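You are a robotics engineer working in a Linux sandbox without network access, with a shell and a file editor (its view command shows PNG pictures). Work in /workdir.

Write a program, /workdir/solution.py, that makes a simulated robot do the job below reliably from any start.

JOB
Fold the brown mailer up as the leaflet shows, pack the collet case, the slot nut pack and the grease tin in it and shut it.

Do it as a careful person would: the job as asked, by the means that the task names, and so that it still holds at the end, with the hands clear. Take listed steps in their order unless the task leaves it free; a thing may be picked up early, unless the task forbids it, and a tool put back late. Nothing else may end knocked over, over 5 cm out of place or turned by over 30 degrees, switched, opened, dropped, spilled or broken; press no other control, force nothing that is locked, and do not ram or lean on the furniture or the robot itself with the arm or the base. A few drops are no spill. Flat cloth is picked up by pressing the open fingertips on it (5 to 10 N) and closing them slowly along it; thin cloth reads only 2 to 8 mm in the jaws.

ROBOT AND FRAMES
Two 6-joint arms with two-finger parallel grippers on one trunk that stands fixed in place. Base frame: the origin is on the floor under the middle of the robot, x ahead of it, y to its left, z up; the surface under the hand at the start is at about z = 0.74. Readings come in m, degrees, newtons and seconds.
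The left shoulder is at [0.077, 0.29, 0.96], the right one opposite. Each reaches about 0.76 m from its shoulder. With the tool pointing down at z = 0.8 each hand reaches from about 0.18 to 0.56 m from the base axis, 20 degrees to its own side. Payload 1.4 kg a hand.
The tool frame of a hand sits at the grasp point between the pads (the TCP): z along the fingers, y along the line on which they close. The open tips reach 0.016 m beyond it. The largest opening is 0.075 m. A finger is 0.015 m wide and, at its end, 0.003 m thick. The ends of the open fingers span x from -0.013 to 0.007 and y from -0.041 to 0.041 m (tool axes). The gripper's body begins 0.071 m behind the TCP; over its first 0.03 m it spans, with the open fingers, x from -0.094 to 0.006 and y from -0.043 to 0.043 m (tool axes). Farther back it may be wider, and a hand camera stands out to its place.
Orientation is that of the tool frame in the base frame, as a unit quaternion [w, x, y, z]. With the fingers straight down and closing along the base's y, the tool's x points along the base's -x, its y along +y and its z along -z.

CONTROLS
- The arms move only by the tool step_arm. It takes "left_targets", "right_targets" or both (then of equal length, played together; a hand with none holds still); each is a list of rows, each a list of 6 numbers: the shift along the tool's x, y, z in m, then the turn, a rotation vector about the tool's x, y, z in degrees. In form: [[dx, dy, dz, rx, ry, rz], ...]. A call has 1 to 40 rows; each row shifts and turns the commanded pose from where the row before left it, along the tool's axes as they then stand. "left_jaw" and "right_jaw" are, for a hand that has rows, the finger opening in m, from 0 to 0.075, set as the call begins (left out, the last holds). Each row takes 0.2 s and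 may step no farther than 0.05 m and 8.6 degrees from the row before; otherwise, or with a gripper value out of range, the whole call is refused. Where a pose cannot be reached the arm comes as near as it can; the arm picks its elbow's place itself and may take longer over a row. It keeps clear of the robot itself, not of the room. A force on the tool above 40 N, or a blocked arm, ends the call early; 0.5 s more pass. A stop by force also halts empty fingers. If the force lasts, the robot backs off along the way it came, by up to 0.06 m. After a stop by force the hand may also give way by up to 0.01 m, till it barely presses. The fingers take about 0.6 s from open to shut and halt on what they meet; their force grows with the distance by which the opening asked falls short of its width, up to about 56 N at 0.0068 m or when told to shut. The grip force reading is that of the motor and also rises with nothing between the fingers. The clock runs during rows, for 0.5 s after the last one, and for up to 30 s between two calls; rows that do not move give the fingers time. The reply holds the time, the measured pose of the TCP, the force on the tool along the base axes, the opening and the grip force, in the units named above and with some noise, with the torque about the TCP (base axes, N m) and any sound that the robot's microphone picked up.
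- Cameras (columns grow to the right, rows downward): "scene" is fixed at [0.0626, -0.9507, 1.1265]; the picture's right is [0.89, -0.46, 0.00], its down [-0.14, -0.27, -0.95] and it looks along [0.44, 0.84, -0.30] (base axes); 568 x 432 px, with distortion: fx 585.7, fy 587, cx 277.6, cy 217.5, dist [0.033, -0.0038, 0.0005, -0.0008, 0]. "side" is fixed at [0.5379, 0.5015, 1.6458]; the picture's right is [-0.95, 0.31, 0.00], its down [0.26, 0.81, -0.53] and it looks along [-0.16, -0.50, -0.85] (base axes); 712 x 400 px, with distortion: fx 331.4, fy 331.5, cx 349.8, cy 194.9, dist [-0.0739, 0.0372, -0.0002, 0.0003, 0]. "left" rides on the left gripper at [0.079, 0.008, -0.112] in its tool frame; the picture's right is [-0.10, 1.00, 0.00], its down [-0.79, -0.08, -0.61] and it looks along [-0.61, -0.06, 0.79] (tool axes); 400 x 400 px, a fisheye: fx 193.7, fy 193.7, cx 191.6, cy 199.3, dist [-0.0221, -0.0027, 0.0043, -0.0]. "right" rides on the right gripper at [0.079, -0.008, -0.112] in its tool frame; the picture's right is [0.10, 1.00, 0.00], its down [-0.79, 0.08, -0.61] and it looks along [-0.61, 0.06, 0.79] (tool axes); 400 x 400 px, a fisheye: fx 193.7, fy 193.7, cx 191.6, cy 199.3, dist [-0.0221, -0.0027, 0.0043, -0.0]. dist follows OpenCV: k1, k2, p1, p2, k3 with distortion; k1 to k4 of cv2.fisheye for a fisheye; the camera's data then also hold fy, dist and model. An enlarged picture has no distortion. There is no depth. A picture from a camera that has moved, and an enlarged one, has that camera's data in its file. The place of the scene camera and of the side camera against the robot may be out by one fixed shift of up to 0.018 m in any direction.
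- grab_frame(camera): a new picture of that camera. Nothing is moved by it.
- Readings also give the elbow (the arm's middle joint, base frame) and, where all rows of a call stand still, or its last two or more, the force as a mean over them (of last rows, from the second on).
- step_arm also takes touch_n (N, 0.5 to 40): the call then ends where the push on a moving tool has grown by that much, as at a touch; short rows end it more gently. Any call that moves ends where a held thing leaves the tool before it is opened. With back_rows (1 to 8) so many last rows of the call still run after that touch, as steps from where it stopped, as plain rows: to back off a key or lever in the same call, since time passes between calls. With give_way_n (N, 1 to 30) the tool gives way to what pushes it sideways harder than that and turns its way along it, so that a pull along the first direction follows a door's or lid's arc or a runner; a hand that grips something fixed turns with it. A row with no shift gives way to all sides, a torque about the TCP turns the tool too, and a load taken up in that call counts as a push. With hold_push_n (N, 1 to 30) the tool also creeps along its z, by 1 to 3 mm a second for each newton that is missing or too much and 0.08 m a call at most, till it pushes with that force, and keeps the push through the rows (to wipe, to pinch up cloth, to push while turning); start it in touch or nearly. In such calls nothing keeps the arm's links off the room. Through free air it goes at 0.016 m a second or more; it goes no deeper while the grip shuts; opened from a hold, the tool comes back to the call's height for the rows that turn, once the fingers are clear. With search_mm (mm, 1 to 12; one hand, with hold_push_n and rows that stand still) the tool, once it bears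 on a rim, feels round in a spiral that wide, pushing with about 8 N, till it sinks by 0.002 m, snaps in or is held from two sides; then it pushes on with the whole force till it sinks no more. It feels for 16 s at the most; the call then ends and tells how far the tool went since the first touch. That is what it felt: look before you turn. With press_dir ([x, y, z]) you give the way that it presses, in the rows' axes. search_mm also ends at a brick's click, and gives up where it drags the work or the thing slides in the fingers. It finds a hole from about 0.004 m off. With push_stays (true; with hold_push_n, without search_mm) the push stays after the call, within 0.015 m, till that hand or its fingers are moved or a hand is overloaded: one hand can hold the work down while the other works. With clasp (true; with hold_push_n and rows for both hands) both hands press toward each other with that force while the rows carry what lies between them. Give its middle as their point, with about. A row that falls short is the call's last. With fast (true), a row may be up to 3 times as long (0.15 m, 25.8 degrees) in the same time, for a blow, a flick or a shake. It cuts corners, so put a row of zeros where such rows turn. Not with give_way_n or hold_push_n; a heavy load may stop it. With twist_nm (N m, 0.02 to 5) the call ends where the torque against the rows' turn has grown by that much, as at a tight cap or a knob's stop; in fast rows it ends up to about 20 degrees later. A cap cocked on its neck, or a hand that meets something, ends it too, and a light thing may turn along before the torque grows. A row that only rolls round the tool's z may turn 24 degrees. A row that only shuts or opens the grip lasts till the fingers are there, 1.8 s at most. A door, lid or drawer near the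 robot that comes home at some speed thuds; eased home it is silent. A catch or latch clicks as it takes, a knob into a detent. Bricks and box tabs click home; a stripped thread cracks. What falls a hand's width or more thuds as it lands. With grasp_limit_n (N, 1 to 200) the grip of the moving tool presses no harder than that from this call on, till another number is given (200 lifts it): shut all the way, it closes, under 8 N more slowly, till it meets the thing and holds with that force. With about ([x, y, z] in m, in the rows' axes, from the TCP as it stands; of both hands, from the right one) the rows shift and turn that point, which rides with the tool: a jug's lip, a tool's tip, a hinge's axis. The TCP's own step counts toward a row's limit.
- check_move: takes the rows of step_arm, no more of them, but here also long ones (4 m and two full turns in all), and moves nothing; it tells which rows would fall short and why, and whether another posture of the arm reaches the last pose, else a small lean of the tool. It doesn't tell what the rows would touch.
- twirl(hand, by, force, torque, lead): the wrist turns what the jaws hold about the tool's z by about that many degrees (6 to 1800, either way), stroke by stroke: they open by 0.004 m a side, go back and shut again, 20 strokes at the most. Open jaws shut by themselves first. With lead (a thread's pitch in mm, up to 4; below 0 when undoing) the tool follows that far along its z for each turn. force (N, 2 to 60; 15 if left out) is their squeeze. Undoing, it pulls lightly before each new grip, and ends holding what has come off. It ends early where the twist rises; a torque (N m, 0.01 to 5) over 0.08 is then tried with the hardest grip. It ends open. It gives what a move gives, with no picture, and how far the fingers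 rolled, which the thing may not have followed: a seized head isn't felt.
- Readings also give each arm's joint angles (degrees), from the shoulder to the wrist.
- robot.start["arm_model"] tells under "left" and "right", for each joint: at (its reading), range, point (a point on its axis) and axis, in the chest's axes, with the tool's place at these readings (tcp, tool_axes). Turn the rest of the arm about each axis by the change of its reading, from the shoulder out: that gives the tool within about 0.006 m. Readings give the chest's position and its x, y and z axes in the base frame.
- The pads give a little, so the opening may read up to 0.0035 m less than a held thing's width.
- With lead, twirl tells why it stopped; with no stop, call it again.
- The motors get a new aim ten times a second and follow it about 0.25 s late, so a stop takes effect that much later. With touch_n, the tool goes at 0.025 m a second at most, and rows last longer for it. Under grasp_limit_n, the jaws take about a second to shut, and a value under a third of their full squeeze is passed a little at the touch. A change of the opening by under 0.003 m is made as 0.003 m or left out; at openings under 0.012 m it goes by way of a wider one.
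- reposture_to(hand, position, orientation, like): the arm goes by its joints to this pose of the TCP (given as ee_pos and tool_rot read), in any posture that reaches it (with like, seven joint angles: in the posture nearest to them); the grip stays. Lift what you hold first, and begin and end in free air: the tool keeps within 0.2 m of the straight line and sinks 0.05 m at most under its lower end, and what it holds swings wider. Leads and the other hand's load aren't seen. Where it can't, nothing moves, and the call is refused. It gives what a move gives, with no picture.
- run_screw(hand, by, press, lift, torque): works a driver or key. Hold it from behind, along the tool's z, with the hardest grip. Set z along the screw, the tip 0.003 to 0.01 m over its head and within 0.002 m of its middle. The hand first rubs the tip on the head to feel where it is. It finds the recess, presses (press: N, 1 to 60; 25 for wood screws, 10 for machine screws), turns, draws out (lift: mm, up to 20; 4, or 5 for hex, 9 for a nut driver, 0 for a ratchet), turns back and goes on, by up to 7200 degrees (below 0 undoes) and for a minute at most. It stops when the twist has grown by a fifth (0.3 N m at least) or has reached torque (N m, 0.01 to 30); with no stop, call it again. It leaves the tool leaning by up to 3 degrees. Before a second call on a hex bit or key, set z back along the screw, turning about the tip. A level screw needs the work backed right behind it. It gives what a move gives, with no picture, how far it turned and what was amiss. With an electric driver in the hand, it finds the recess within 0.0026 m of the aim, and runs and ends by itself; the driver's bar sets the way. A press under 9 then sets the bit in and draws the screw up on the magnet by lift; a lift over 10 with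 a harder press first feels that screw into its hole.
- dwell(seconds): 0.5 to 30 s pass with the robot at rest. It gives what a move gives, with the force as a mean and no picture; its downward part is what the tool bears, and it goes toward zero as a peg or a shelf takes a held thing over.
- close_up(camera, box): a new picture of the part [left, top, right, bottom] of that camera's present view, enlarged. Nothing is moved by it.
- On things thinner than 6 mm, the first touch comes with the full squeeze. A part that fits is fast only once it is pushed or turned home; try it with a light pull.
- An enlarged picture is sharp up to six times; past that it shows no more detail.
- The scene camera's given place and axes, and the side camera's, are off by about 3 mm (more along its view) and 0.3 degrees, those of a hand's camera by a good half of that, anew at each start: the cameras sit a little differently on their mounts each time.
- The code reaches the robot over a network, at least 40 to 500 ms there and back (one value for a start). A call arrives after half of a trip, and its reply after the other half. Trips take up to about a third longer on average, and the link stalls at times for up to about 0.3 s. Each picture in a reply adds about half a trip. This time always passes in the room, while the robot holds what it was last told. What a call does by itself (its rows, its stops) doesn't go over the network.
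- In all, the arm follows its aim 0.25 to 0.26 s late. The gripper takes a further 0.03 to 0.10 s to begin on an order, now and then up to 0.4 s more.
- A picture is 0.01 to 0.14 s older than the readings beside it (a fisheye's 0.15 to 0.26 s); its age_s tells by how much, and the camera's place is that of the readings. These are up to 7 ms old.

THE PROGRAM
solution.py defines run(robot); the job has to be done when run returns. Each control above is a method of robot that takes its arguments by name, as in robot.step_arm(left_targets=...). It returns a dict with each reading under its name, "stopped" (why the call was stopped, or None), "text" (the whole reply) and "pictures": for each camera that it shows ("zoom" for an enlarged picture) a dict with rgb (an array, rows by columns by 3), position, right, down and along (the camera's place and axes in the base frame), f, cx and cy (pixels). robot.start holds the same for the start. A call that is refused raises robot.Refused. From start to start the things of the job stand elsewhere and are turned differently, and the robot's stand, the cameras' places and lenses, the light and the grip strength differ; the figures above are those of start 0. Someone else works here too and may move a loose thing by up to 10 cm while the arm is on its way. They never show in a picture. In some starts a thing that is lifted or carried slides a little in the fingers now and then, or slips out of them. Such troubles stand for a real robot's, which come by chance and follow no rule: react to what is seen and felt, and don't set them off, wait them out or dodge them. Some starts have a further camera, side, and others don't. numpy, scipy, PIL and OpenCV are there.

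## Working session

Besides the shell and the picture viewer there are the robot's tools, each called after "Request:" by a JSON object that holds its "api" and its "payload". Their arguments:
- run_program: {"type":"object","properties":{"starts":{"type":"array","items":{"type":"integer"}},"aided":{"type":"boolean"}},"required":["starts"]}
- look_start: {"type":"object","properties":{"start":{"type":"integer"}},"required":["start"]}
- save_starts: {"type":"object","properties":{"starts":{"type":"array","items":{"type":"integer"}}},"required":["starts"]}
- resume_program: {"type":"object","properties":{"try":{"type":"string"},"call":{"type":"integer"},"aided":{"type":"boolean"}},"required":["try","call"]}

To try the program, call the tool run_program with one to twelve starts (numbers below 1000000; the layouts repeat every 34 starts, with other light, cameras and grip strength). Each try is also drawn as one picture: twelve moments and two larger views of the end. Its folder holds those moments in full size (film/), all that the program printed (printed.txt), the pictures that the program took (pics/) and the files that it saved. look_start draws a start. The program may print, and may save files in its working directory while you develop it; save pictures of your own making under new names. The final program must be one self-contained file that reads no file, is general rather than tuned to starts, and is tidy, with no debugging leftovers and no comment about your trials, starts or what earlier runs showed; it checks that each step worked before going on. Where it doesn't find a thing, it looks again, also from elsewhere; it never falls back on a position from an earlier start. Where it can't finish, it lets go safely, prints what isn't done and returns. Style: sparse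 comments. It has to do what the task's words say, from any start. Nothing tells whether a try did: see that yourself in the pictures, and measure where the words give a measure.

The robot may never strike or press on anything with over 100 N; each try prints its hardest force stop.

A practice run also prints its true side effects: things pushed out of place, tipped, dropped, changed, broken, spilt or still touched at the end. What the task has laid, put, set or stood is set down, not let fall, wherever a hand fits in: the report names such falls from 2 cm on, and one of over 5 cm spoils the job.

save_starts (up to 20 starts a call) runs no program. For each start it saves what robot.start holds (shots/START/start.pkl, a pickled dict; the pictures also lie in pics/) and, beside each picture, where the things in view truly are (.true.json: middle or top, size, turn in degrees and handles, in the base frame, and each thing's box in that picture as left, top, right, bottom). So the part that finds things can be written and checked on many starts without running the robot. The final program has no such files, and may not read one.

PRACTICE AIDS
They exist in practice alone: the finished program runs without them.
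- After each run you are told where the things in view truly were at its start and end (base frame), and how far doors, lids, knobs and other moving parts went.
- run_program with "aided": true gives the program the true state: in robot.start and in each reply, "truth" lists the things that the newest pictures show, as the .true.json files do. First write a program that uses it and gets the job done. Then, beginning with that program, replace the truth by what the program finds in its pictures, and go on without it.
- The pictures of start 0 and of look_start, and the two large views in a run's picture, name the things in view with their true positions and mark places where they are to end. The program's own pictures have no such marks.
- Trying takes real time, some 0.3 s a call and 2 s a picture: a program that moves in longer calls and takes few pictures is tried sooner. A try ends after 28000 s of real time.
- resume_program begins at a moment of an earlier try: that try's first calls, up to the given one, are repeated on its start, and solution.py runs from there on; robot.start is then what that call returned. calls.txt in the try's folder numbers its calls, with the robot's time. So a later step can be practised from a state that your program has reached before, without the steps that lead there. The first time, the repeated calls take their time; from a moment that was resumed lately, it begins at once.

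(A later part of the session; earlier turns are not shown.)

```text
truly, parts that move: brown mailer right front ear turns from 90 (shut) to 0 (open) degrees: -0 at the start, -10 to 142.1 on the way, 89.5 at the end; brown mailer right inner wall turns from 90 (shut) to 0 (open) degrees: 0 at the start, -0.2 to 109 on the way, 85.7 at the end; brown mailer right wall top turns from 90 (shut) to 0 (open) degrees: 0 at the start, -0.3 to 95 on the way, 93.5 at the end; brown mailer right outer wall turns from 90 (shut) to 0 (open) degrees: -0 at the start, -0 to 90.5 on the way, 89.5 at the end; brown mailer front wall turns from 90 (shut) to 0 (open) degrees: 0 at the start, 0 to 139.5 on the way, 89.1 at the end; brown mailer right back ear turns from 90 (shut) to 0 (open) degrees: 0 at the start, -1 to 135.2 on the way, 89.5 at the end; brown mailer left front ear turns from 90 (shut) to 0 (open) degrees: -0 at the start, -5.5 to 144.9 on the way, 89.5 at the end; brown mailer back wall turns from 90 (shut) to 0 (open) degrees: -0 at the start, -0 to 91.5 on the way, 91.3 at the end
The mailer is folded, packed and shut.

start 627: the program ran to its end; ended at 1185 s after 865 calls; force stops 0; side effects: none; picture: runs/178_start627/film.png
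truly, at the start (base frame, m): brown mailer middle [0.421, -0.093, 0.741], turned 23.0 degrees; collet case middle [0.416, -0.319, 0.75], turned 101.0 degrees; brown mailer inside top [0.419, -0.089, 0.743], turned 23.0 degrees; slot nut pack middle [0.337, -0.385, 0.751], turned 91.0 degrees; grease tin middle [0.332, 0.259, 0.749], turned 2.0 degrees; brown mailer left front ear middle [0.347, -0.21, 0.741], turned to -0.0 degrees (shut 90.0, open 0.0); brown mailer left wall top middle [0.283, -0.151, 0.741], turned to -0.0 degrees (shut 90.0, open 0.0); brown mailer left inner wall middle [0.256, -0.162, 0.741], turned to -0.0 degrees (shut 90.0, open 0.0); brown mailer left outer wall middle [0.31, -0.139, 0.741], turned to -0.0 degrees (shut 90.0, open 0.0); brown mailer left lid wing middle [0.265, 0.016, 0.741], turned to 0.0 degrees (shut 90.0, open 0.0); brown mailer lid middle [0.359, 0.054, 0.741], turned to -0.0 degrees (shut 90.0, open 0.0); brown mailer tuck flap middle [0.33, 0.123, 0.741], turned to -0.0 degrees (shut 90.0, open 0.0); brown mailer left back ear middle [0.286, -0.064, 0.741], turned to 0.0 degrees (shut 90.0, open 0.0); brown mailer front wall middle [0.452, -0.167, 0.741], turned to 0.0 degrees (shut 90.0, open 0.0); brown mailer back wall middle [0.39, -0.019, 0.741], turned to -0.0 degrees (shut 90.0, open 0.0); brown mailer right lid wing middle [0.452, 0.094, 0.741], turned to 0.0 degrees (shut 90.0, open 0.0)
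truly, at the end (base frame, m): brown mailer middle [0.405, 0.028, 0.741], turned -84.0 degrees; collet case middle [0.409, -0.023, 0.753], turned -171.0 degrees; slot nut pack middle [0.391, 0.082, 0.754], turned -174.0 degrees; grease tin middle [0.394, 0.028, 0.752], turned 14.0 degrees; brown mailer left wall top middle [0.395, 0.117, 0.794], turned to 93.3 degrees (shut 90.0, open 0.0); brown mailer left front ear middle [0.365, 0.114, 0.767], turned to 89.5 degrees (shut 90.0, open 0.0); brown mailer left outer wall middle [0.395, 0.121, 0.768], turned to 89.5 degrees (shut 90.0, open 0.0); brown mailer left inner wall middle [0.396, 0.114, 0.768], turned to 85.9 degrees (shut 90.0, open 0.0); brown mailer left lid wing middle [0.396, 0.11, 0.773], turned to 88.7 degrees (shut 90.0, open 0.0); brown mailer left back ear middle [0.425, 0.12, 0.766], turned to 89.5 degrees (shut 90.0, open 0.0); brown mailer right wall top middle [0.414, -0.062, 0.794], turned to 93.6 degrees (shut 90.0, open 0.0); brown mailer right front ear middle [0.383, -0.065, 0.767], turned to 89.5 degrees (shut 90.0, open 0.0); brown mailer right outer wall middle [0.414, -0.065, 0.768], turned to 89.5 degrees (shut 90.0, open 0.0); brown mailer right inner wall middle [0.413, -0.058, 0.768], turned to 85.7 degrees (shut 90.0, open 0.0); brown mailer right lid wing middle [0.413, -0.054, 0.773], turned to 88.7 degrees (shut 90.0, open 0.0); brown mailer lid middle [0.405, 0.028, 0.792], turned to 91.1 degrees (shut 90.0, open 0.0)
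truly, parts that move: brown mailer left front ear turns from 90 (shut) to 0 (open) degrees: -0 at the start, -5.2 to 138.4 on the way, 89.5 at the end; brown mailer left wall top turns from 90 (shut) to 0 (open) degrees: -0 at the start, -0.2 to 98.6 on the way, 93.3 at the end; brown mailer left inner wall turns from 90 (shut) to 0 (open) degrees: -0 at the start, -0.2 to 109.3 on the way, 85.9 at the end; brown mailer left outer wall turns from 90 (shut) to 0 (open) degrees: -0 at the start, -1.7 to 90.7 on the way, 89.5 at the end; brown mailer left lid wing turns from 90 (shut) to 0 (open) degrees: 0 at the start, -6.2 to 90.8 on the way, 88.7 at the end; brown mailer lid turns from 90 (shut) to 0 (open) degrees: -0 at the start, -0.8 to 91.1 on the way, 91.1 at the end; brown mailer tuck flap turns from 90 (shut) to 0 (open) degrees: -0 at the start, -0 to 138.7 on the way, 88.4 at the end; brown mailer left back ear turns from 90 (shut) to 0 (open) degrees: 0 at the start, -5 to 137.2 on the way, 89.5 at the end
The mailer is folded, packed and shut.

start 628: the program ran to its end; ended at 1214 s after 999 calls; force stops 0; side effects: none; picture: runs/178_start628/film.png
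truly, at the start (base frame, m): brown mailer middle [0.466, 0.046, 0.741], turned -156.0 degrees; collet case middle [0.487, -0.252, 0.75], turned -88.0 degrees; brown mailer inside top [0.468, 0.043, 0.743], turned -156.0 degrees; slot nut pack middle [0.407, -0.246, 0.751], turned 85.0 degrees; grease tin middle [0.347, 0.173, 0.749], turned 97.0 degrees; leaflet middle [0.645, -0.481, 0.873], turned -90.0 degrees; door lever middle [0.656, 0.661, 1.021], turned to -0.0 degrees (shut 0.0, open 40.0); brown mailer left front ear middle [0.538, 0.165, 0.741], turned to -0.0 degrees (shut 90.0, open 0.0); brown mailer front wall middle [0.434, 0.12, 0.741], turned to 0.0 degrees (shut 90.0, open 0.0)
truly, at the end (base frame, m): brown mailer middle [0.401, 0.027, 0.741], turned -88.0 degrees; collet case middle [0.402, -0.029, 0.753], turned -173.0 degrees; brown mailer inside top [0.405, 0.027, 0.743], turned -88.0 degrees; slot nut pack middle [0.392, 0.082, 0.754], turned 3.0 degrees; grease tin middle [0.388, 0.028, 0.752], turned 104.0 degrees; brown mailer left wall top middle [0.398, 0.117, 0.794], turned to 93.6 degrees (shut 90.0, open 0.0); brown mailer left front ear middle [0.367, 0.116, 0.767], turned to 89.5 degrees (shut 90.0, open 0.0); brown mailer left outer wall middle [0.397, 0.121, 0.768], turned to 89.5 degrees (shut 90.0, open 0.0); brown mailer left lid wing middle [0.398, 0.11, 0.773], turned to 88.7 degrees (shut 90.0, open 0.0); brown mailer left inner wall middle [0.398, 0.114, 0.768], turned to 85.7 degrees (shut 90.0, open 0.0); brown mailer left back ear middle [0.427, 0.119, 0.766], turned to 89.5 degrees (shut 90.0, open 0.0); brown mailer right wall top middle [0.405, -0.063, 0.794], turned to 93.6 degrees (shut 90.0, open 0.0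); brown mailer right front ear middle [0.374, -0.064, 0.767], turned to 89.5 degrees (shut 90.0, open 0.0); brown mailer right outer wall middle [0.405, -0.066, 0.768], turned to 89.5 degrees (shut 90.0, open 0.0); brown mailer right inner wall middle [0.405, -0.059, 0.768], turned to 85.6 degrees (shut 90.0, open 0.0); brown mailer right lid wing middle [0.405, -0.055, 0.773], turned to 88.7 degrees (shut 90.0, open 0.0)
truly, parts that move: door lever turns from 0 (shut) to 40 (open) degrees: -0 at the start, -0 to -0 on the way, -0 at the end; brown mailer left front ear turns from 90 (shut) to 0 (open) degrees: -0 at the start, -4.6 to 139.7 on the way, 89.5 at the end; brown mailer front wall turns from 90 (shut) to 0 (open) degrees: 0 at the start, 0 to 139.4 on the way, 89 at the end; brown mailer right lid wing turns from 90 (shut) to 0 (open) degrees: 0 at the start, 0 to 90.4 on the way, 88.7 at the end; brown mailer right front ear turns from 90 (shut) to 0 (open) degrees: -0 at the start, -9.8 to 146.1 on the way, 89.5 at the end; brown mailer right back ear turns from 90 (shut) to 0 (open) degrees: 0 at the start, -1.4 to 135.2 on the way, 89.5 at the end; brown mailer right inner wall turns from 90 (shut) to 0 (open) degrees: 0 at the start, 0 to 109.5 on the way, 85.6 at the end; brown mailer tuck flap turns from 90 (shut) to 0 (open) degrees: -0 at the start, -0 to 134.1 on the way, 88.4 at the end
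bringing the mailer into place: a finger slips off the edge
bringing the mailer into place: a finger slips off the edge
bringing the mailer into place: a finger slips off the edge
bringing the mailer into place: a finger slips off the edge
The mailer is folded, packed and shut.

start 629: the program ran to its end; ended at 1072 s after 905 calls; force stops 0; side effects: none; picture: runs/178_start629/film.png
truly, at the start (base frame, m): brown mailer middle [0.412, 0.118, 0.741], turned -18.0 degrees; collet case middle [0.312, -0.294, 0.75], turned -72.0 degrees; brown mailer inside top [0.414, 0.122, 0.743], turned -18.0 degrees; slot nut pack middle [0.395, -0.338, 0.751], turned -36.0 degrees; grease tin middle [0.286, 0.376, 0.749], turned -42.0 degrees; brown mailer left outer wall middle [0.298, 0.155, 0.741], turned to -0.0 degrees (shut 90.0, open 0.0); brown mailer left front ear middle [0.28, 0.078, 0.741], turned to -0.0 degrees (shut 90.0, open 0.0); brown mailer left wall top middle [0.27, 0.164, 0.741], turned to 0.0 degrees (shut 90.0, open 0.0); brown mailer left inner wall middle [0.242, 0.173, 0.741], turned to 0.0 degrees (shut 90.0, open 0.0); brown mailer left back ear middle [0.329, 0.228, 0.741], turned to 0.0 degrees (shut 90.0, open 0.0); brown mailer front wall middle [0.388, 0.042, 0.741], turned to 0.0 degrees (shut 90.0, open 0.0); brown mailer back wall middle [0.437, 0.195, 0.741], turned to -0.0 degrees (shut 90.0, open 0.0); brown mailer left lid wing middle [0.366, 0.302, 0.741], turned to 0.0 degrees (shut 90.0, open 0.0); brown mailer right front ear middle [0.496, 0.008, 0.741], turned to -0.0 degrees (shut 90.0, open 0.0); brown mailer lid middle [0.462, 0.27, 0.741], turned to -0.0 degrees (shut 90.0, open 0.0); brown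 mailer right outer wall middle [0.526, 0.081, 0.741], turned to -0.0 degrees (shut 90.0, open 0.0)
truly, at the end (base frame, m): brown mailer middle [0.392, 0.036, 0.741], turned -89.0 degrees; collet case middle [0.388, -0.02, 0.753], turned 5.0 degrees; slot nut pack middle [0.385, 0.089, 0.754], turned 0.0 degrees; grease tin middle [0.381, 0.038, 0.752], turned 18.0 degrees; brown mailer left wall top middle [0.39, 0.126, 0.794], turned to 93.5 degrees (shut 90.0, open 0.0); brown mailer left front ear middle [0.359, 0.125, 0.767], turned to 89.5 degrees (shut 90.0, open 0.0); brown mailer left outer wall middle [0.39, 0.129, 0.768], turned to 89.5 degrees (shut 90.0, open 0.0); brown mailer left lid wing middle [0.39, 0.118, 0.773], turned to 88.7 degrees (shut 90.0, open 0.0); brown mailer left inner wall middle [0.39, 0.122, 0.768], turned to 85.7 degrees (shut 90.0, open 0.0); brown mailer left back ear middle [0.42, 0.126, 0.766], turned to 89.5 degrees (shut 90.0, open 0.0); brown mailer right wall top middle [0.393, -0.055, 0.794], turned to 93.5 degrees (shut 90.0, open 0.0); brown mailer right front ear middle [0.362, -0.055, 0.767], turned to 89.5 degrees (shut 90.0, open 0.0); brown mailer right outer wall middle [0.393, -0.058, 0.768], turned to 89.5 degrees (shut 90.0, open 0.0); leaflet middle [0.595, -0.462, 0.873], turned -89.0 degrees; brown mailer right inner wall middle [0.393, -0.051, 0.768], turned to 85.8 degrees (shut 90.0, open 0.0); brown mailer right lid wing middle [0.393, -0.047, 0.773], turned to 88.7 degrees (shut 90.0, open 0.0)
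truly, parts that move: brown mailer left outer wall turns from 90 (shut) to 0 (open) degrees: -0 at the start, -3 to 90.5 on the way, 89.5 at the end; brown mailer left front ear turns from 90 (shut) to 0 (open) degrees: -0 at the start, -5.1 to 145.5 on the way, 89.5 at the end; brown mailer left wall top turns from 90 (shut) to 0 (open) degrees: 0 at the start, -0.1 to 98.4 on the way, 93.5 at the end; brown mailer left inner wall turns from 90 (shut) to 0 (open) degrees: 0 at the start, -0.1 to 105.1 on the way, 85.7 at the end; brown mailer left back ear turns from 90 (shut) to 0 (open) degrees: 0 at the start, -4.4 to 136.8 on the way, 89.5 at the end; brown mailer front wall turns from 90 (shut) to 0 (open) degrees: 0 at the start, 0 to 139.3 on the way, 89.1 at the end; brown mailer back wall turns from 90 (shut) to 0 (open) degrees: -0 at the start, -0.1 to 91.5 on the way, 91.4 at the end; brown mailer left lid wing turns from 90 (shut) to 0 (open) degrees: 0 at the start, -6.4 to 91.4 on the way, 88.7 at the end
carrying the grease tin: stopped in row 14 (left hand): the held thing left the tool; the commanded pose is now the measured one
The mailer is folded, packed and shut.

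start 630: the program ran to its end; ended at 1354 s after 967 calls; force stops 0; side effects: none; picture: runs/178_start630/film.png
truly, at the start (base frame, m): brown mailer middle [0.427, 0.1, 0.741], turned -114.0 degrees; collet case middle [0.368, -0.299, 0.75], turned 88.0 degrees; brown mailer inside top [0.431, 0.098, 0.743], turned -114.0 degrees; slot nut pack middle [0.328, -0.196, 0.751], turned -115.0 degrees; grease tin middle [0.41, 0.361, 0.749], turned 11.0 degrees; brown mailer right inner wall middle [0.354, -0.064, 0.741], turned to 0.0 degrees (shut 90.0, open 0.0); brown mailer right wall top middle [0.366, -0.037, 0.741], turned to 0.0 degrees (shut 90.0, open 0.0); brown mailer right outer wall middle [0.378, -0.01, 0.741], turned to -0.0 degrees (shut 90.0, open 0.0); brown mailer right front ear middle [0.309, 0.028, 0.741], turned to -0.0 degrees (shut 90.0, open 0.0); brown mailer front wall middle [0.354, 0.132, 0.741], turned to 0.0 degrees (shut 90.0, open 0.0); brown mailer right back ear middle [0.453, -0.036, 0.741], turned to 0.0 degrees (shut 90.0, open 0.0); brown mailer left front ear middle [0.401, 0.235, 0.741], turned to -0.0 degrees (shut 90.0, open 0.0); brown mailer right lid wing middle [0.532, -0.058, 0.741], turned to 0.0 degrees (shut 90.0, open 0.0); brown mailer left outer wall middle [0.476, 0.209, 0.741], turned to -0.0 degrees (shut 90.0, open 0.0); brown mailer back wall middle [0.501, 0.067, 0.741], turned to -0.0 degrees (shut 90.0, open 0.0); brown mailer left wall top middle [0.488, 0.236, 0.741], turned to 0.0 degrees (shut 90.0, open 0.0)
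truly, at the end (base frame, m): brown mailer middle [0.41, 0.037, 0.741], turned -88.0 degrees; collet case middle [0.41, -0.017, 0.753], turned 5.0 degrees; brown mailer inside top [0.414, 0.037, 0.743], turned -88.0 degrees; slot nut pack middle [0.402, 0.091, 0.754], turned -179.0 degrees; grease tin middle [0.4, 0.039, 0.752], turned 12.0 degrees; brown mailer left wall top middle [0.406, 0.127, 0.794], turned to 93.4 degrees (shut 90.0, open 0.0); brown mailer left front ear middle [0.376, 0.126, 0.767], turned to 89.5 degrees (shut 90.0, open 0.0); brown mailer left outer wall middle [0.406, 0.13, 0.768], turned to 89.5 degrees (shut 90.0, open 0.0); leaflet middle [0.588, -0.371, 0.873], turned -80.0 degrees; brown mailer left lid wing middle [0.407, 0.119, 0.773], turned to 88.7 degrees (shut 90.0, open 0.0); brown mailer left inner wall middle [0.407, 0.123, 0.768], turned to 85.9 degrees (shut 90.0, open 0.0); brown mailer left back ear middle [0.436, 0.128, 0.766], turned to 89.5 degrees (shut 90.0, open 0.0); brown mailer right wall top middle [0.413, -0.053, 0.794], turned to 93.5 degrees (shut 90.0, open 0.0); brown mailer right front ear middle [0.382, -0.054, 0.767], turned to 89.5 degrees (shut 90.0, open 0.0); brown mailer right outer wall middle [0.413, -0.057, 0.768], turned to 89.5 degrees (shut 90.0, open 0.0); brown mailer right inner wall middle [0.413, -0.049, 0.768], turned to 85.8 degrees (shut 90.0, open 0.0)
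truly, parts that move: brown mailer right inner wall turns from 90 (shut) to 0 (open) degrees: 0 at the start, 0 to 109.5 on the way, 85.8 at the end; brown mailer right wall top turns from 90 (shut) to 0 (open) degrees: 0 at the start, -0.1 to 95 on the way, 93.5 at the end; brown mailer right outer wall turns from 90 (shut) to 0 (open) degrees: -0 at the start, -0 to 90.5 on the way, 89.5 at the end; brown mailer right front ear turns from 90 (shut) to 0 (open) degrees: -0 at the start, -9.6 to 141.9 on the way, 89.5 at the end; brown mailer front wall turns from 90 (shut) to 0 (open) degrees: 0 at the start, 0 to 139.3 on the way, 89 at the end; brown mailer right back ear turns from 90 (shut) to 0 (open) degrees: 0 at the start, -1.3 to 133.5 on the way, 89.5 at the end; brown mailer left front ear turns from 90 (shut) to 0 (open) degrees: -0 at the start, -5.7 to 149.7 on the way, 89.5 at the end; brown mailer right lid wing turns from 90 (shut) to 0 (open) degrees: 0 at the start, 0 to 90.5 on the way, 88.7 at the end
carrying the slot nut pack: stopped in row 8 (right hand): the held thing left the tool; the commanded pose is now the measured one
The mailer is folded, packed and shut.

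start 631: the program ran to its end; ended at 951 s after 787 calls; force stops 1, the hardest at 40 N; side effects: none; picture: runs/178_start631/film.png
truly, at the start (base frame, m): brown mailer middle [0.385, -0.059, 0.741], turned -74.0 degrees; collet case middle [0.352, -0.327, 0.75], turned -138.0 degrees; brown mailer inside top [0.389, -0.058, 0.743], turned -74.0 degrees; slot nut pack middle [0.366, -0.431, 0.751], turned -112.0 degrees; grease tin middle [0.261, 0.166, 0.749], turned 12.0 degrees; brown mailer left front ear middle [0.278, 0.029, 0.741], turned to -0.0 degrees (shut 90.0, open 0.0); brown mailer left outer wall middle [0.353, 0.057, 0.741], turned to -0.0 degrees (shut 90.0, open 0.0); brown mailer left wall top middle [0.345, 0.085, 0.741], turned to 0.0 degrees (shut 90.0, open 0.0); brown mailer left inner wall middle [0.337, 0.114, 0.741], turned to 0.0 degrees (shut 90.0, open 0.0); brown mailer front wall middle [0.308, -0.081, 0.741], turned to 0.0 degrees (shut 90.0, open 0.0); brown mailer right front ear middle [0.34, -0.189, 0.741], turned to -0.0 degrees (shut 90.0, open 0.0); brown mailer right inner wall middle [0.434, -0.231, 0.741], turned to 0.0 degrees (shut 90.0, open 0.0); brown mailer right wall top middle [0.426, -0.203, 0.741], turned to 0.0 degrees (shut 90.0, open 0.0); brown mailer left back ear middle [0.431, 0.072, 0.741], turned to 0.0 degrees (shut 90.0, open 0.0); brown mailer right outer wall middle [0.418, -0.174, 0.741], turned to -0.0 degrees (shut 90.0, open 0.0); brown mailer back wall middle [0.463, -0.037, 0.741], turned to -0.0 degrees (shut 90.0, open 0.0)
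truly, at the end (base frame, m): brown mailer middle [0.4, 0.033, 0.741], turned -88.0 degrees; collet case middle [0.402, -0.019, 0.753], turned -172.0 degrees; brown mailer inside top [0.404, 0.033, 0.743], turned -88.0 degrees; slot nut pack middle [0.389, 0.09, 0.754], turned 1.0 degrees; grease tin middle [0.388, 0.037, 0.752], turned 104.0 degrees; brown mailer left wall top middle [0.398, 0.123, 0.794], turned to 93.5 degrees (shut 90.0, open 0.0); brown mailer left front ear middle [0.367, 0.122, 0.767], turned to 89.5 degrees (shut 90.0, open 0.0); brown mailer left outer wall middle [0.398, 0.126, 0.768], turned to 89.5 degrees (shut 90.0, open 0.0); brown mailer left lid wing middle [0.398, 0.115, 0.773], turned to 88.7 degrees (shut 90.0, open 0.0); brown mailer left inner wall middle [0.398, 0.119, 0.768], turned to 85.7 degrees (shut 90.0, open 0.0); brown mailer left back ear middle [0.428, 0.124, 0.766], turned to 89.5 degrees (shut 90.0, open 0.0); brown mailer right wall top middle [0.403, -0.057, 0.794], turned to 93.4 degrees (shut 90.0, open 0.0); brown mailer right front ear middle [0.372, -0.058, 0.767], turned to 89.5 degrees (shut 90.0, open 0.0); brown mailer right outer wall middle [0.403, -0.061, 0.768], turned to 89.5 degrees (shut 90.0, open 0.0); brown mailer right inner wall middle [0.403, -0.053, 0.768], turned to 85.8 degrees (shut 90.0, open 0.0); brown mailer right lid wing middle [0.403, -0.049, 0.773], turned to 88.7 degrees (shut 90.0, open 0.0)
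truly, parts that move: brown mailer left front ear turns from 90 (shut) to 0 (open) degrees: -0 at the start, -5.7 to 142 on the way, 89.5 at the end; brown mailer left outer wall turns from 90 (shut) to 0 (open) degrees: -0 at the start, -4 to 90.7 on the way, 89.5 at the end; brown mailer left wall top turns from 90 (shut) to 0 (open) degrees: 0 at the start, -0.4 to 98.6 on the way, 93.5 at the end; brown mailer left inner wall turns from 90 (shut) to 0 (open) degrees: 0 at the start, -0.2 to 100 on the way, 85.7 at the end; brown mailer front wall turns from 90 (shut) to 0 (open) degrees: 0 at the start, 0 to 139.7 on the way, 89.1 at the end; brown mailer right front ear turns from 90 (shut) to 0 (open) degrees: -0 at the start, -10.4 to 145 on the way, 89.5 at the end; brown mailer right inner wall turns from 90 (shut) to 0 (open) degrees: 0 at the start, -0.3 to 109.5 on the way, 85.8 at the end; brown mailer right wall top turns from 90 (shut) to 0 (open) degrees: 0 at the start, -0.3 to 95 on the way, 93.4 at the end
raising the front wall: stopped in row 1 (right hand): the force on the tool passed its limit at 40 N (the readings are from after the stop); the commanded pose is now the measured one
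The mailer is folded, packed and shut.

start 632: the program ran to its end; ended at 1464 s after 986 calls; force stops 1, the hardest at 40 N; side effects: none; picture: runs/178_start632/film.png
truly, at the start (base frame, m): brown mailer middle [0.394, -0.172, 0.741], turned -45.0 degrees; collet case middle [0.29, -0.43, 0.75], turned 151.0 degrees; brown mailer inside top [0.397, -0.169, 0.743], turned -45.0 degrees; slot nut pack middle [0.32, -0.34, 0.751], turned 151.0 degrees; grease tin middle [0.322, 0.186, 0.749], turned 108.0 degrees; brown mailer left inner wall middle [0.268, -0.045, 0.741], turned to 0.0 degrees (shut 90.0, open 0.0); brown mailer left wall top middle [0.288, -0.066, 0.741], turned to 0.0 degrees (shut 90.0, open 0.0); brown mailer left outer wall middle [0.309, -0.087, 0.741], turned to -0.0 degrees (shut 90.0, open 0.0); brown mailer left back ear middle [0.37, -0.036, 0.741], turned to 0.0 degrees (shut 90.0, open 0.0); brown mailer left front ear middle [0.258, -0.147, 0.741], turned to -0.0 degrees (shut 90.0, open 0.0); brown mailer front wall middle [0.337, -0.229, 0.741], turned to 0.0 degrees (shut 90.0, open 0.0); brown mailer right front ear middle [0.418, -0.308, 0.741], turned to -0.0 degrees (shut 90.0, open 0.0); brown mailer left lid wing middle [0.436, 0.013, 0.741], turned to 0.0 degrees (shut 90.0, open 0.0); brown mailer back wall middle [0.451, -0.115, 0.741], turned to -0.0 degrees (shut 90.0, open 0.0); brown mailer right outer wall middle [0.478, -0.257, 0.741], turned to -0.0 degrees (shut 90.0, open 0.0); brown mailer right wall top middle [0.499, -0.278, 0.741], turned to 0.0 degrees (shut 90.0, open 0.0)
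truly, at the end (base frame, m): brown mailer middle [0.401, 0.026, 0.741], turned -86.0 degrees; collet case middle [0.405, -0.027, 0.753], turned -176.0 degrees; brown mailer inside top [0.405, 0.026, 0.743], turned -86.0 degrees; slot nut pack middle [0.393, 0.079, 0.754], turned -178.0 degrees; grease tin middle [0.39, 0.026, 0.752], turned 161.0 degrees; brown mailer left wall top middle [0.395, 0.116, 0.794], turned to 93.3 degrees (shut 90.0, open 0.0); brown mailer left front ear middle [0.365, 0.114, 0.767], turned to 89.5 degrees (shut 90.0, open 0.0); brown mailer left outer wall middle [0.395, 0.119, 0.768], turned to 89.5 degrees (shut 90.0, open 0.0); brown mailer left lid wing middle [0.396, 0.108, 0.773], turned to 88.7 degrees (shut 90.0, open 0.0); brown mailer left inner wall middle [0.396, 0.112, 0.768], turned to 85.9 degrees (shut 90.0, open 0.0); brown mailer left back ear middle [0.425, 0.118, 0.766], turned to 89.5 degrees (shut 90.0, open 0.0); brown mailer right wall top middle [0.406, -0.064, 0.794], turned to 93.4 degrees (shut 90.0, open 0.0); brown mailer right front ear middle [0.376, -0.066, 0.767], turned to 89.5 degrees (shut 90.0, open 0.0); brown mailer right outer wall middle [0.407, -0.067, 0.768], turned to 89.5 degrees (shut 90.0, open 0.0); brown mailer right inner wall middle [0.406, -0.06, 0.768], turned to 85.8 degrees (shut 90.0, open 0.0); brown mailer right back ear middle [0.436, -0.062, 0.766], turned to 89.5 degrees (shut 90.0, open 0.0)
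truly, parts that move: brown mailer left inner wall turns from 90 (shut) to 0 (open) degrees: 0 at the start, -0.1 to 101.7 on the way, 85.9 at the end; brown mailer left wall top turns from 90 (shut) to 0 (open) degrees: 0 at the start, -0.1 to 95 on the way, 93.3 at the end; brown mailer left outer wall turns from 90 (shut) to 0 (open) degrees: -0 at the start, -4.7 to 90.7 on the way, 89.5 at the end; brown mailer left back ear turns from 90 (shut) to 0 (open) degrees: 0 at the start, -4.4 to 135.4 on the way, 89.5 at the end; brown mailer left front ear turns from 90 (shut) to 0 (open) degrees: -0 at the start, -5.9 to 143.6 on the way, 89.5 at the end; brown mailer front wall turns from 90 (shut) to 0 (open) degrees: 0 at the start, 0 to 139.5 on the way, 89 at the end; brown mailer right front ear turns from 90 (shut) to 0 (open) degrees: -0 at the start, -10.1 to 142.9 on the way, 89.5 at the end; brown mailer left lid wing turns from 90 (shut) to 0 (open) degrees: 0 at the start, -7 to 91 on the way, 88.7 at the end
bringing the mailer into place: a finger slips off the edge
raising the front wall: stopped in row 1 (right hand): the force on the tool passed its limit at 40 N (the readings are from after the stop); the commanded pose is now the measured one
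picking up the slot nut pack: stopped in row 5 (right hand): the held thing left the tool; the commanded pose is now the measured one
carrying the slot nut pack: stopped in row 5 (right hand): the held thing left the tool; the commanded pose is now the measured one
carrying the slot nut pack: stopped in row 3 (right hand): the held thing left the tool; the commanded pose is now the measured one
The mailer is folded, packed and shut.

start 633: the program ran to its end; ended at 1083 s after 733 calls; force stops 0; side effects: none; picture: runs/178_start633/film.png
truly, at the start (base frame, m): brown mailer middle [0.497, 0.041, 0.741], turned -106.0 degrees; collet case middle [0.365, -0.292, 0.75], turned -133.0 degrees; brown mailer inside top [0.501, 0.04, 0.743], turned -106.0 degrees; slot nut pack middle [0.443, -0.323, 0.751], turned 101.0 degrees; grease tin middle [0.566, 0.313, 0.749], turned -154.0 degrees; brown mailer front wall middle [0.42, 0.064, 0.741], turned to 0.0 degrees (shut 90.0, open 0.0); brown mailer left front ear middle [0.452, 0.172, 0.741], turned to -0.0 degrees (shut 90.0, open 0.0); brown mailer right front ear middle [0.389, -0.046, 0.741], turned to -0.0 degrees (shut 90.0, open 0.0); brown mailer left outer wall middle [0.53, 0.157, 0.741], turned to -0.0 degrees (shut 90.0, open 0.0); brown mailer right outer wall middle [0.464, -0.074, 0.741], turned to -0.0 degrees (shut 90.0, open 0.0); brown mailer left wall top middle [0.538, 0.185, 0.741], turned to 0.0 degrees (shut 90.0, open 0.0); brown mailer right wall top middle [0.455, -0.103, 0.741], turned to 0.0 degrees (shut 90.0, open 0.0); brown mailer right inner wall middle [0.447, -0.131, 0.741], turned to 0.0 degrees (shut 90.0, open 0.0); brown mailer left inner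 wall middle [0.546, 0.214, 0.741], turned to 0.0 degrees (shut 90.0, open 0.0); brown mailer back wall middle [0.574, 0.019, 0.741], turned to -0.0 degrees (shut 90.0, open 0.0); brown mailer left back ear middle [0.604, 0.129, 0.741], turned to 0.0 degrees (shut 90.0, open 0.0)
truly, at the end (base frame, m): brown mailer middle [0.4, 0.02, 0.741], turned -88.0 degrees; collet case middle [0.4, -0.036, 0.753], turned 180.0 degrees; brown mailer inside top [0.404, 0.02, 0.743], turned -88.0 degrees; slot nut pack middle [0.394, 0.073, 0.754], turned -177.0 degrees; grease tin middle [0.389, 0.019, 0.752], turned -150.0 degrees; brown mailer left wall top middle [0.397, 0.111, 0.794], turned to 93.5 degrees (shut 90.0, open 0.0); brown mailer left front ear middle [0.366, 0.109, 0.767], turned to 89.5 degrees (shut 90.0, open 0.0); brown mailer left outer wall middle [0.397, 0.114, 0.768], turned to 89.5 degrees (shut 90.0, open 0.0); brown mailer left lid wing middle [0.397, 0.103, 0.773], turned to 88.7 degrees (shut 90.0, open 0.0); brown mailer left inner wall middle [0.397, 0.107, 0.768], turned to 85.7 degrees (shut 90.0, open 0.0); brown mailer left back ear middle [0.427, 0.111, 0.766], turned to 89.5 degrees (shut 90.0, open 0.0); brown mailer right wall top middle [0.403, -0.07, 0.794], turned to 93.5 degrees (shut 90.0, open 0.0); brown mailer right front ear middle [0.372, -0.071, 0.767], turned to 89.5 degrees (shut 90.0, open 0.0); brown mailer right outer wall middle [0.403, -0.073, 0.768], turned to 89.5 degrees (shut 90.0, open 0.0); brown mailer right inner wall middle [0.403, -0.066, 0.768], turned to 85.8 degrees (shut 90.0, open 0.0); brown mailer right lid wing middle [0.403, -0.062, 0.773], turned to 88.7 degrees (shut 90.0, open 0.0)
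truly, parts that move: brown mailer front wall turns from 90 (shut) to 0 (open) degrees: 0 at the start, 0 to 139.6 on the way, 89.1 at the end; brown mailer left front ear turns from 90 (shut) to 0 (open) degrees: -0 at the start, -6.1 to 144 on the way, 89.5 at the end; brown mailer right front ear turns from 90 (shut) to 0 (open) degrees: -0 at the start, -10.3 to 142.7 on the way, 89.5 at the end; brown mailer left outer wall turns from 90 (shut) to 0 (open) degrees: -0 at the start, -3.7 to 90.5 on the way, 89.5 at the end; brown mailer right outer wall turns from 90 (shut) to 0 (open) degrees: -0 at the start, -0 to 90.5 on the way, 89.5 at the end; brown mailer left wall top turns from 90 (shut) to 0 (open) degrees: 0 at the start, -0.5 to 98.7 on the way, 93.5 at the end; brown mailer right wall top turns from 90 (shut) to 0 (open) degrees: 0 at the start, -0.3 to 94.9 on the way, 93.5 at the end; brown mailer right inner wall turns from 90 (shut) to 0 (open) degrees: 0 at the start, -0.2 to 110 on the way, 85.8 at the end
The mailer is folded, packed and shut.

start 634: the program ran to its end; ended at 1208 s after 943 calls; force stops 1, the hardest at 40 N; side effects: none; picture: runs/178_start634/film.png
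truly, at the start (base frame, m): brown mailer middle [0.352, 0.064, 0.741], turned -93.0 degrees; collet case middle [0.297, -0.332, 0.75], turned 36.0 degrees; brown mailer inside top [0.356, 0.064, 0.743], turned -93.0 degrees; slot nut pack middle [0.28, -0.157, 0.751], turned -6.0 degrees; grease tin middle [0.47, 0.344, 0.749], turned 100.0 degrees; brown mailer right inner wall middle [0.344, -0.115, 0.741], turned to 0.0 degrees (shut 90.0, open 0.0); brown mailer right wall top middle [0.345, -0.085, 0.741], turned to 0.0 degrees (shut 90.0, open 0.0); brown mailer right outer wall middle [0.347, -0.055, 0.741], turned to -0.0 degrees (shut 90.0, open 0.0); brown mailer right front ear middle [0.268, -0.045, 0.741], turned to -0.0 degrees (shut 90.0, open 0.0); brown mailer left front ear middle [0.278, 0.181, 0.741], turned to -0.0 degrees (shut 90.0, open 0.0); brown mailer right back ear middle [0.426, -0.052, 0.741], turned to 0.0 degrees (shut 90.0, open 0.0); brown mailer left outer wall middle [0.357, 0.184, 0.741], turned to -0.0 degrees (shut 90.0, open 0.0); brown mailer left wall top middle [0.358, 0.214, 0.741], turned to 0.0 degrees (shut 90.0, open 0.0); brown mailer left inner wall middle [0.36, 0.243, 0.741], turned to 0.0 degrees (shut 90.0, open 0.0); brown mailer front wall middle [0.272, 0.068, 0.741], turned to 0.0 degrees (shut 90.0, open 0.0); brown mailer left back ear middle [0.436, 0.174, 0.741], turned to 0.0 degrees (shut 90.0, open 0.0)
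truly, at the end (base frame, m): brown mailer middle [0.404, 0.028, 0.741], turned -90.0 degrees; collet case middle [0.404, -0.025, 0.753], turned 1.0 degrees; slot nut pack middle [0.403, 0.082, 0.754], turned -1.0 degrees; grease tin middle [0.397, 0.029, 0.752], turned 100.0 degrees; leaflet middle [0.52, -0.312, 0.873], turned -111.0 degrees; brown mailer left wall top middle [0.404, 0.119, 0.794], turned to 93.3 degrees (shut 90.0, open 0.0); brown mailer left front ear middle [0.373, 0.118, 0.767], turned to 89.5 degrees (shut 90.0, open 0.0); brown mailer left outer wall middle [0.404, 0.122, 0.768], turned to 89.5 degrees (shut 90.0, open 0.0); brown mailer left lid wing middle [0.405, 0.111, 0.773], turned to 88.8 degrees (shut 90.0, open 0.0); brown mailer left inner wall middle [0.404, 0.115, 0.768], turned to 85.9 degrees (shut 90.0, open 0.0); brown mailer left back ear middle [0.434, 0.119, 0.766], turned to 89.5 degrees (shut 90.0, open 0.0); brown mailer right wall top middle [0.404, -0.062, 0.794], turned to 93.4 degrees (shut 90.0, open 0.0); brown mailer right outer wall middle [0.404, -0.065, 0.768], turned to 89.5 degrees (shut 90.0, open 0.0); brown mailer right inner wall middle [0.404, -0.058, 0.768], turned to 85.9 degrees (shut 90.0, open 0.0); brown mailer lid middle [0.405, 0.028, 0.792], turned to 91.5 degrees (shut 90.0, open 0.0); brown mailer right lid wing middle [0.405, -0.054, 0.773], turned to 88.7 degrees (shut 90.0, open 0.0)
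truly, parts that move: brown mailer right inner wall turns from 90 (shut) to 0 (open) degrees: 0 at the start, -0.2 to 112.8 on the way, 85.9 at the end; brown mailer right wall top turns from 90 (shut) to 0 (open) degrees: 0 at the start, -0.2 to 95 on the way, 93.4 at the end; brown mailer right outer wall turns from 90 (shut) to 0 (open) degrees: -0 at the start, -0.2 to 90.5 on the way, 89.5 at the end; brown mailer right front ear turns from 90 (shut) to 0 (open) degrees: -0 at the start, -9.4 to 142 on the way, 89.5 at the end; brown mailer left front ear turns from 90 (shut) to 0 (open) degrees: -0 at the start, -5.6 to 145.8 on the way, 89.5 at the end; brown mailer right back ear turns from 90 (shut) to 0 (open) degrees: 0 at the start, -1.1 to 132.3 on the way, 89.5 at the end; brown mailer left outer wall turns from 90 (shut) to 0 (open) degrees: -0 at the start, -2.6 to 90.7 on the way, 89.5 at the end; brown mailer left wall top turns from 90 (shut) to 0 (open) degrees: 0 at the start, -0.3 to 98.6 on the way, 93.3 at the end
picking up the collet case: a pose is out of reach
shutting the lid: stopped in row 3 (right hand): the force on the tool passed its limit at 40 N (the readings are from after the stop); the commanded pose is now the measured one
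Stopped: the mailer does not look as it should. Not done: shutting the lid.

start 635: the program ran to its end; ended at 1337 s after 856 calls; force stops 0; side effects: none; picture: runs/178_start635/film.png
truly, at the start (base frame, m): brown mailer middle [0.562, 0.044, 0.741], turned 112.0 degrees; collet case middle [0.43, -0.187, 0.75], turned 170.0 degrees; brown mailer inside top [0.558, 0.043, 0.743], turned 112.0 degrees; slot nut pack middle [0.442, -0.283, 0.751], turned 119.0 degrees; grease tin middle [0.354, 0.423, 0.749], turned 92.0 degrees; brown mailer left lid wing middle [0.451, -0.11, 0.741], turned to 0.0 degrees (shut 90.0, open 0.0); brown mailer tuck flap middle [0.344, -0.044, 0.741], turned to -0.0 degrees (shut 90.0, open 0.0); brown mailer lid middle [0.414, -0.015, 0.741], turned to -0.0 degrees (shut 90.0, open 0.0); brown mailer left back ear middle [0.531, -0.09, 0.741], turned to 0.0 degrees (shut 90.0, open 0.0); brown mailer right lid wing middle [0.375, 0.078, 0.741], turned to 0.0 degrees (shut 90.0, open 0.0); brown mailer back wall middle [0.487, 0.014, 0.741], turned to -0.0 degrees (shut 90.0, open 0.0); brown mailer right back ear middle [0.446, 0.12, 0.741], turned to 0.0 degrees (shut 90.0, open 0.0); brown mailer left outer wall middle [0.607, -0.067, 0.741], turned to -0.0 degrees (shut 90.0, open 0.0); brown mailer left wall top middle [0.618, -0.095, 0.741], turned to 0.0 degrees (shut 90.0, open 0.0); brown mailer left inner wall middle [0.629, -0.122, 0.741], turned to 0.0 degrees (shut 90.0, open 0.0); leaflet middle [0.63, -0.397, 0.873], turned -94.0 degrees
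truly, at the end (base frame, m): brown mailer middle [0.395, 0.028, 0.741], turned -90.0 degrees; collet case middle [0.394, -0.027, 0.753], turned 180.0 degrees; brown mailer inside top [0.399, 0.028, 0.743], turned -90.0 degrees; slot nut pack middle [0.391, 0.08, 0.754], turned 180.0 degrees; grease tin middle [0.388, 0.029, 0.752], turned 93.0 degrees; brown mailer left wall top middle [0.395, 0.118, 0.794], turned to 93.6 degrees (shut 90.0, open 0.0); brown mailer left front ear middle [0.364, 0.118, 0.767], turned to 89.5 degrees (shut 90.0, open 0.0); brown mailer left outer wall middle [0.395, 0.121, 0.768], turned to 89.5 degrees (shut 90.0, open 0.0); brown mailer left lid wing middle [0.395, 0.11, 0.773], turned to 88.7 degrees (shut 90.0, open 0.0); brown mailer left inner wall middle [0.395, 0.114, 0.768], turned to 85.6 degrees (shut 90.0, open 0.0); brown mailer left back ear middle [0.425, 0.118, 0.766], turned to 89.5 degrees (shut 90.0, open 0.0); brown mailer right wall top middle [0.396, -0.062, 0.794], turned to 93.5 degrees (shut 90.0, open 0.0); brown mailer right front ear middle [0.365, -0.062, 0.767], turned to 89.5 degrees (shut 90.0, open 0.0); brown mailer right outer wall middle [0.396, -0.066, 0.768], turned to 89.5 degrees (shut 90.0, open 0.0); brown mailer right inner wall middle [0.396, -0.058, 0.768], turned to 85.8 degrees (shut 90.0, open 0.0); brown mailer right lid wing middle [0.396, -0.054, 0.773], turned to 88.7 degrees (shut 90.0, open 0.0)
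truly, parts that move: brown mailer left lid wing turns from 90 (shut) to 0 (open) degrees: 0 at the start, -5.1 to 91.9 on the way, 88.7 at the end; brown mailer tuck flap turns from 90 (shut) to 0 (open) degrees: -0 at the start, -0 to 139.3 on the way, 88.4 at the end; brown mailer lid turns from 90 (shut) to 0 (open) degrees: -0 at the start, -2.3 to 91.1 on the way, 91.1 at the end; brown mailer left back ear turns from 90 (shut) to 0 (open) degrees: 0 at the start, -4.5 to 136.7 on the way, 89.5 at the end; brown mailer right lid wing turns from 90 (shut) to 0 (open) degrees: 0 at the start, 0 to 89 on the way, 88.7 at the end; brown mailer back wall turns from 90 (shut) to 0 (open) degrees: -0 at the start, -0.1 to 91.5 on the way, 91.4 at the end; brown mailer right back ear turns from 90 (shut) to 0 (open) degrees: 0 at the start, -1.1 to 135.9 on the way, 89.5 at the end; brown mailer left outer wall turns from 90 (shut) to 0 (open) degrees: -0 at the start, -3.8 to 90.6 on the way, 89.5 at the end
bringing the mailer into place: a finger slips off the edge
The mailer is folded, packed and shut.
```

View /workdir/runs/178_start634/film.png

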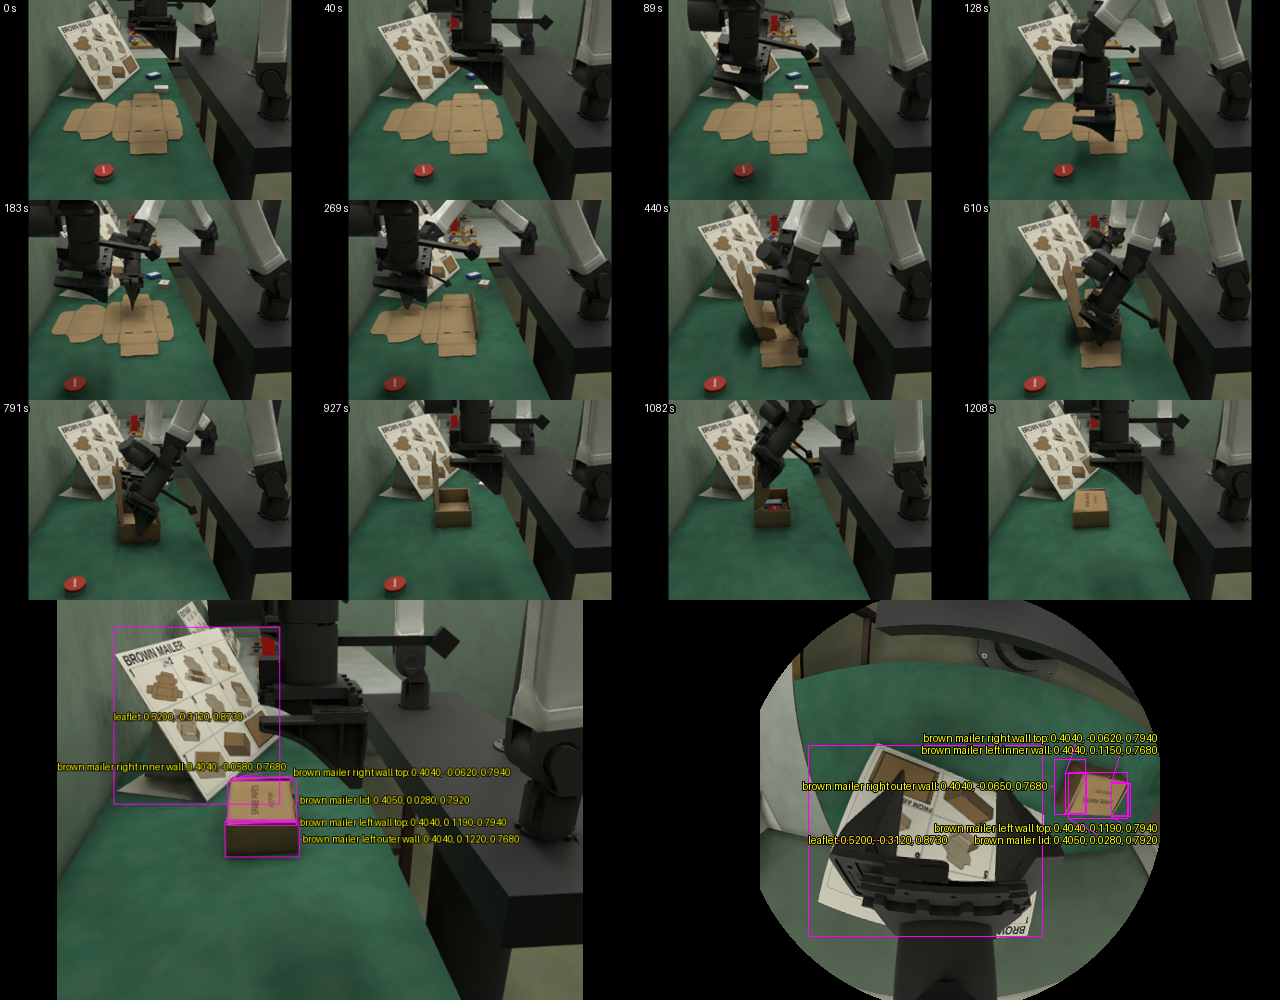

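```bash
cd /workdir && ls runs/178_start634 runs/178_start634/film; ls runs/178_start634/pics | tail -20; tail -70 runs/178_start634/calls.txt | cut -c1-230
```

```text
runs/178_start634:
calls.txt
film
film.png
pics
printed.txt
solution.py

runs/178_start634/film:
00_0s.png
01_40s.png
02_89s.png
03_128s.png
04_183s.png
05_269s.png
06_440s.png
07_610s.png
08_791s.png
09_927s.png
10_1082s.png
11_1208s.png
842_left.json
842_left.png
852_left.json
852_left.png
881_left.json
881_left.png
882_right.json
882_right.png
982_left.json
982_left.png
983_right.json
983_right.png
986_left.json
986_left.png
987_right.json
987_right.png
991_left.json
991_left.png
992_right.json
992_right.png
874 1125.8 s check_move
875 1127.6 s step_arm
876 1127.8 s check_move
877 1129.4 s step_arm
878 1129.7 s check_move
879 1131.2 s step_arm
880 1131.5 s check_move
881 1133.5 s step_arm
882 1133.8 s check_move
883 1136.5 s step_arm
884 1136.8 s check_move
885 1138.5 s step_arm
886 1138.8 s check_move
887 1141.8 s step_arm
888 1142.1 s check_move
889 1146.6 s step_arm
890 1146.9 s check_move
891 1151.5 s step_arm
892 1151.8 s check_move
893 1153.5 s step_arm
894 1153.8 s check_move
895 1155.2 s step_arm
896 1155.5 s check_move
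897 1156.9 s step_arm
898 1157.1 s check_move
899 1158.7 s step_arm
900 1159.0 s check_move
901 1160.5 s step_arm
902 1160.8 s check_move
903 1162.1 s step_arm
904 1162.5 s check_move
905 1166.2 s step_arm
906 1166.5 s check_move
907 1167.9 s step_arm
908 1168.2 s check_move
909 1169.4 s step_arm
910 1169.9 s check_move
911 1171.4 s step_arm
912 1171.8 s check_move
913 1174.8 s step_arm
914 1175.1 s check_move
915 1176.6 s step_arm
916 1176.9 s check_move
917 1179.9 s step_arm
918 1180.2 s check_move
919 1185.7 s step_arm
920 1186.7 s reposture_to
921 1186.9 s check_move
922 1188.3 s step_arm
923 1189.3 s reposture_to
924 1189.5 s check_move
925 1190.9 s step_arm
926 1191.2 s grab_frame
927 1191.6 s grab_frame
928 1193.3 s check_move
929 1195.0 s step_arm
930 1195.3 s grab_frame
931 1195.7 s grab_frame
932 1197.3 s check_move
933 1198.8 s step_arm
934 1199.1 s grab_frame
935 1199.5 s grab_frame
936 1201.1 s check_move
937 1203.3 s step_arm
938 1204.2 s reposture_to
939 1204.5 s check_move
940 1205.7 s step_arm
941 1206.7 s reposture_to
942 1207.0 s check_move
943 1208.2 s step_arm
```

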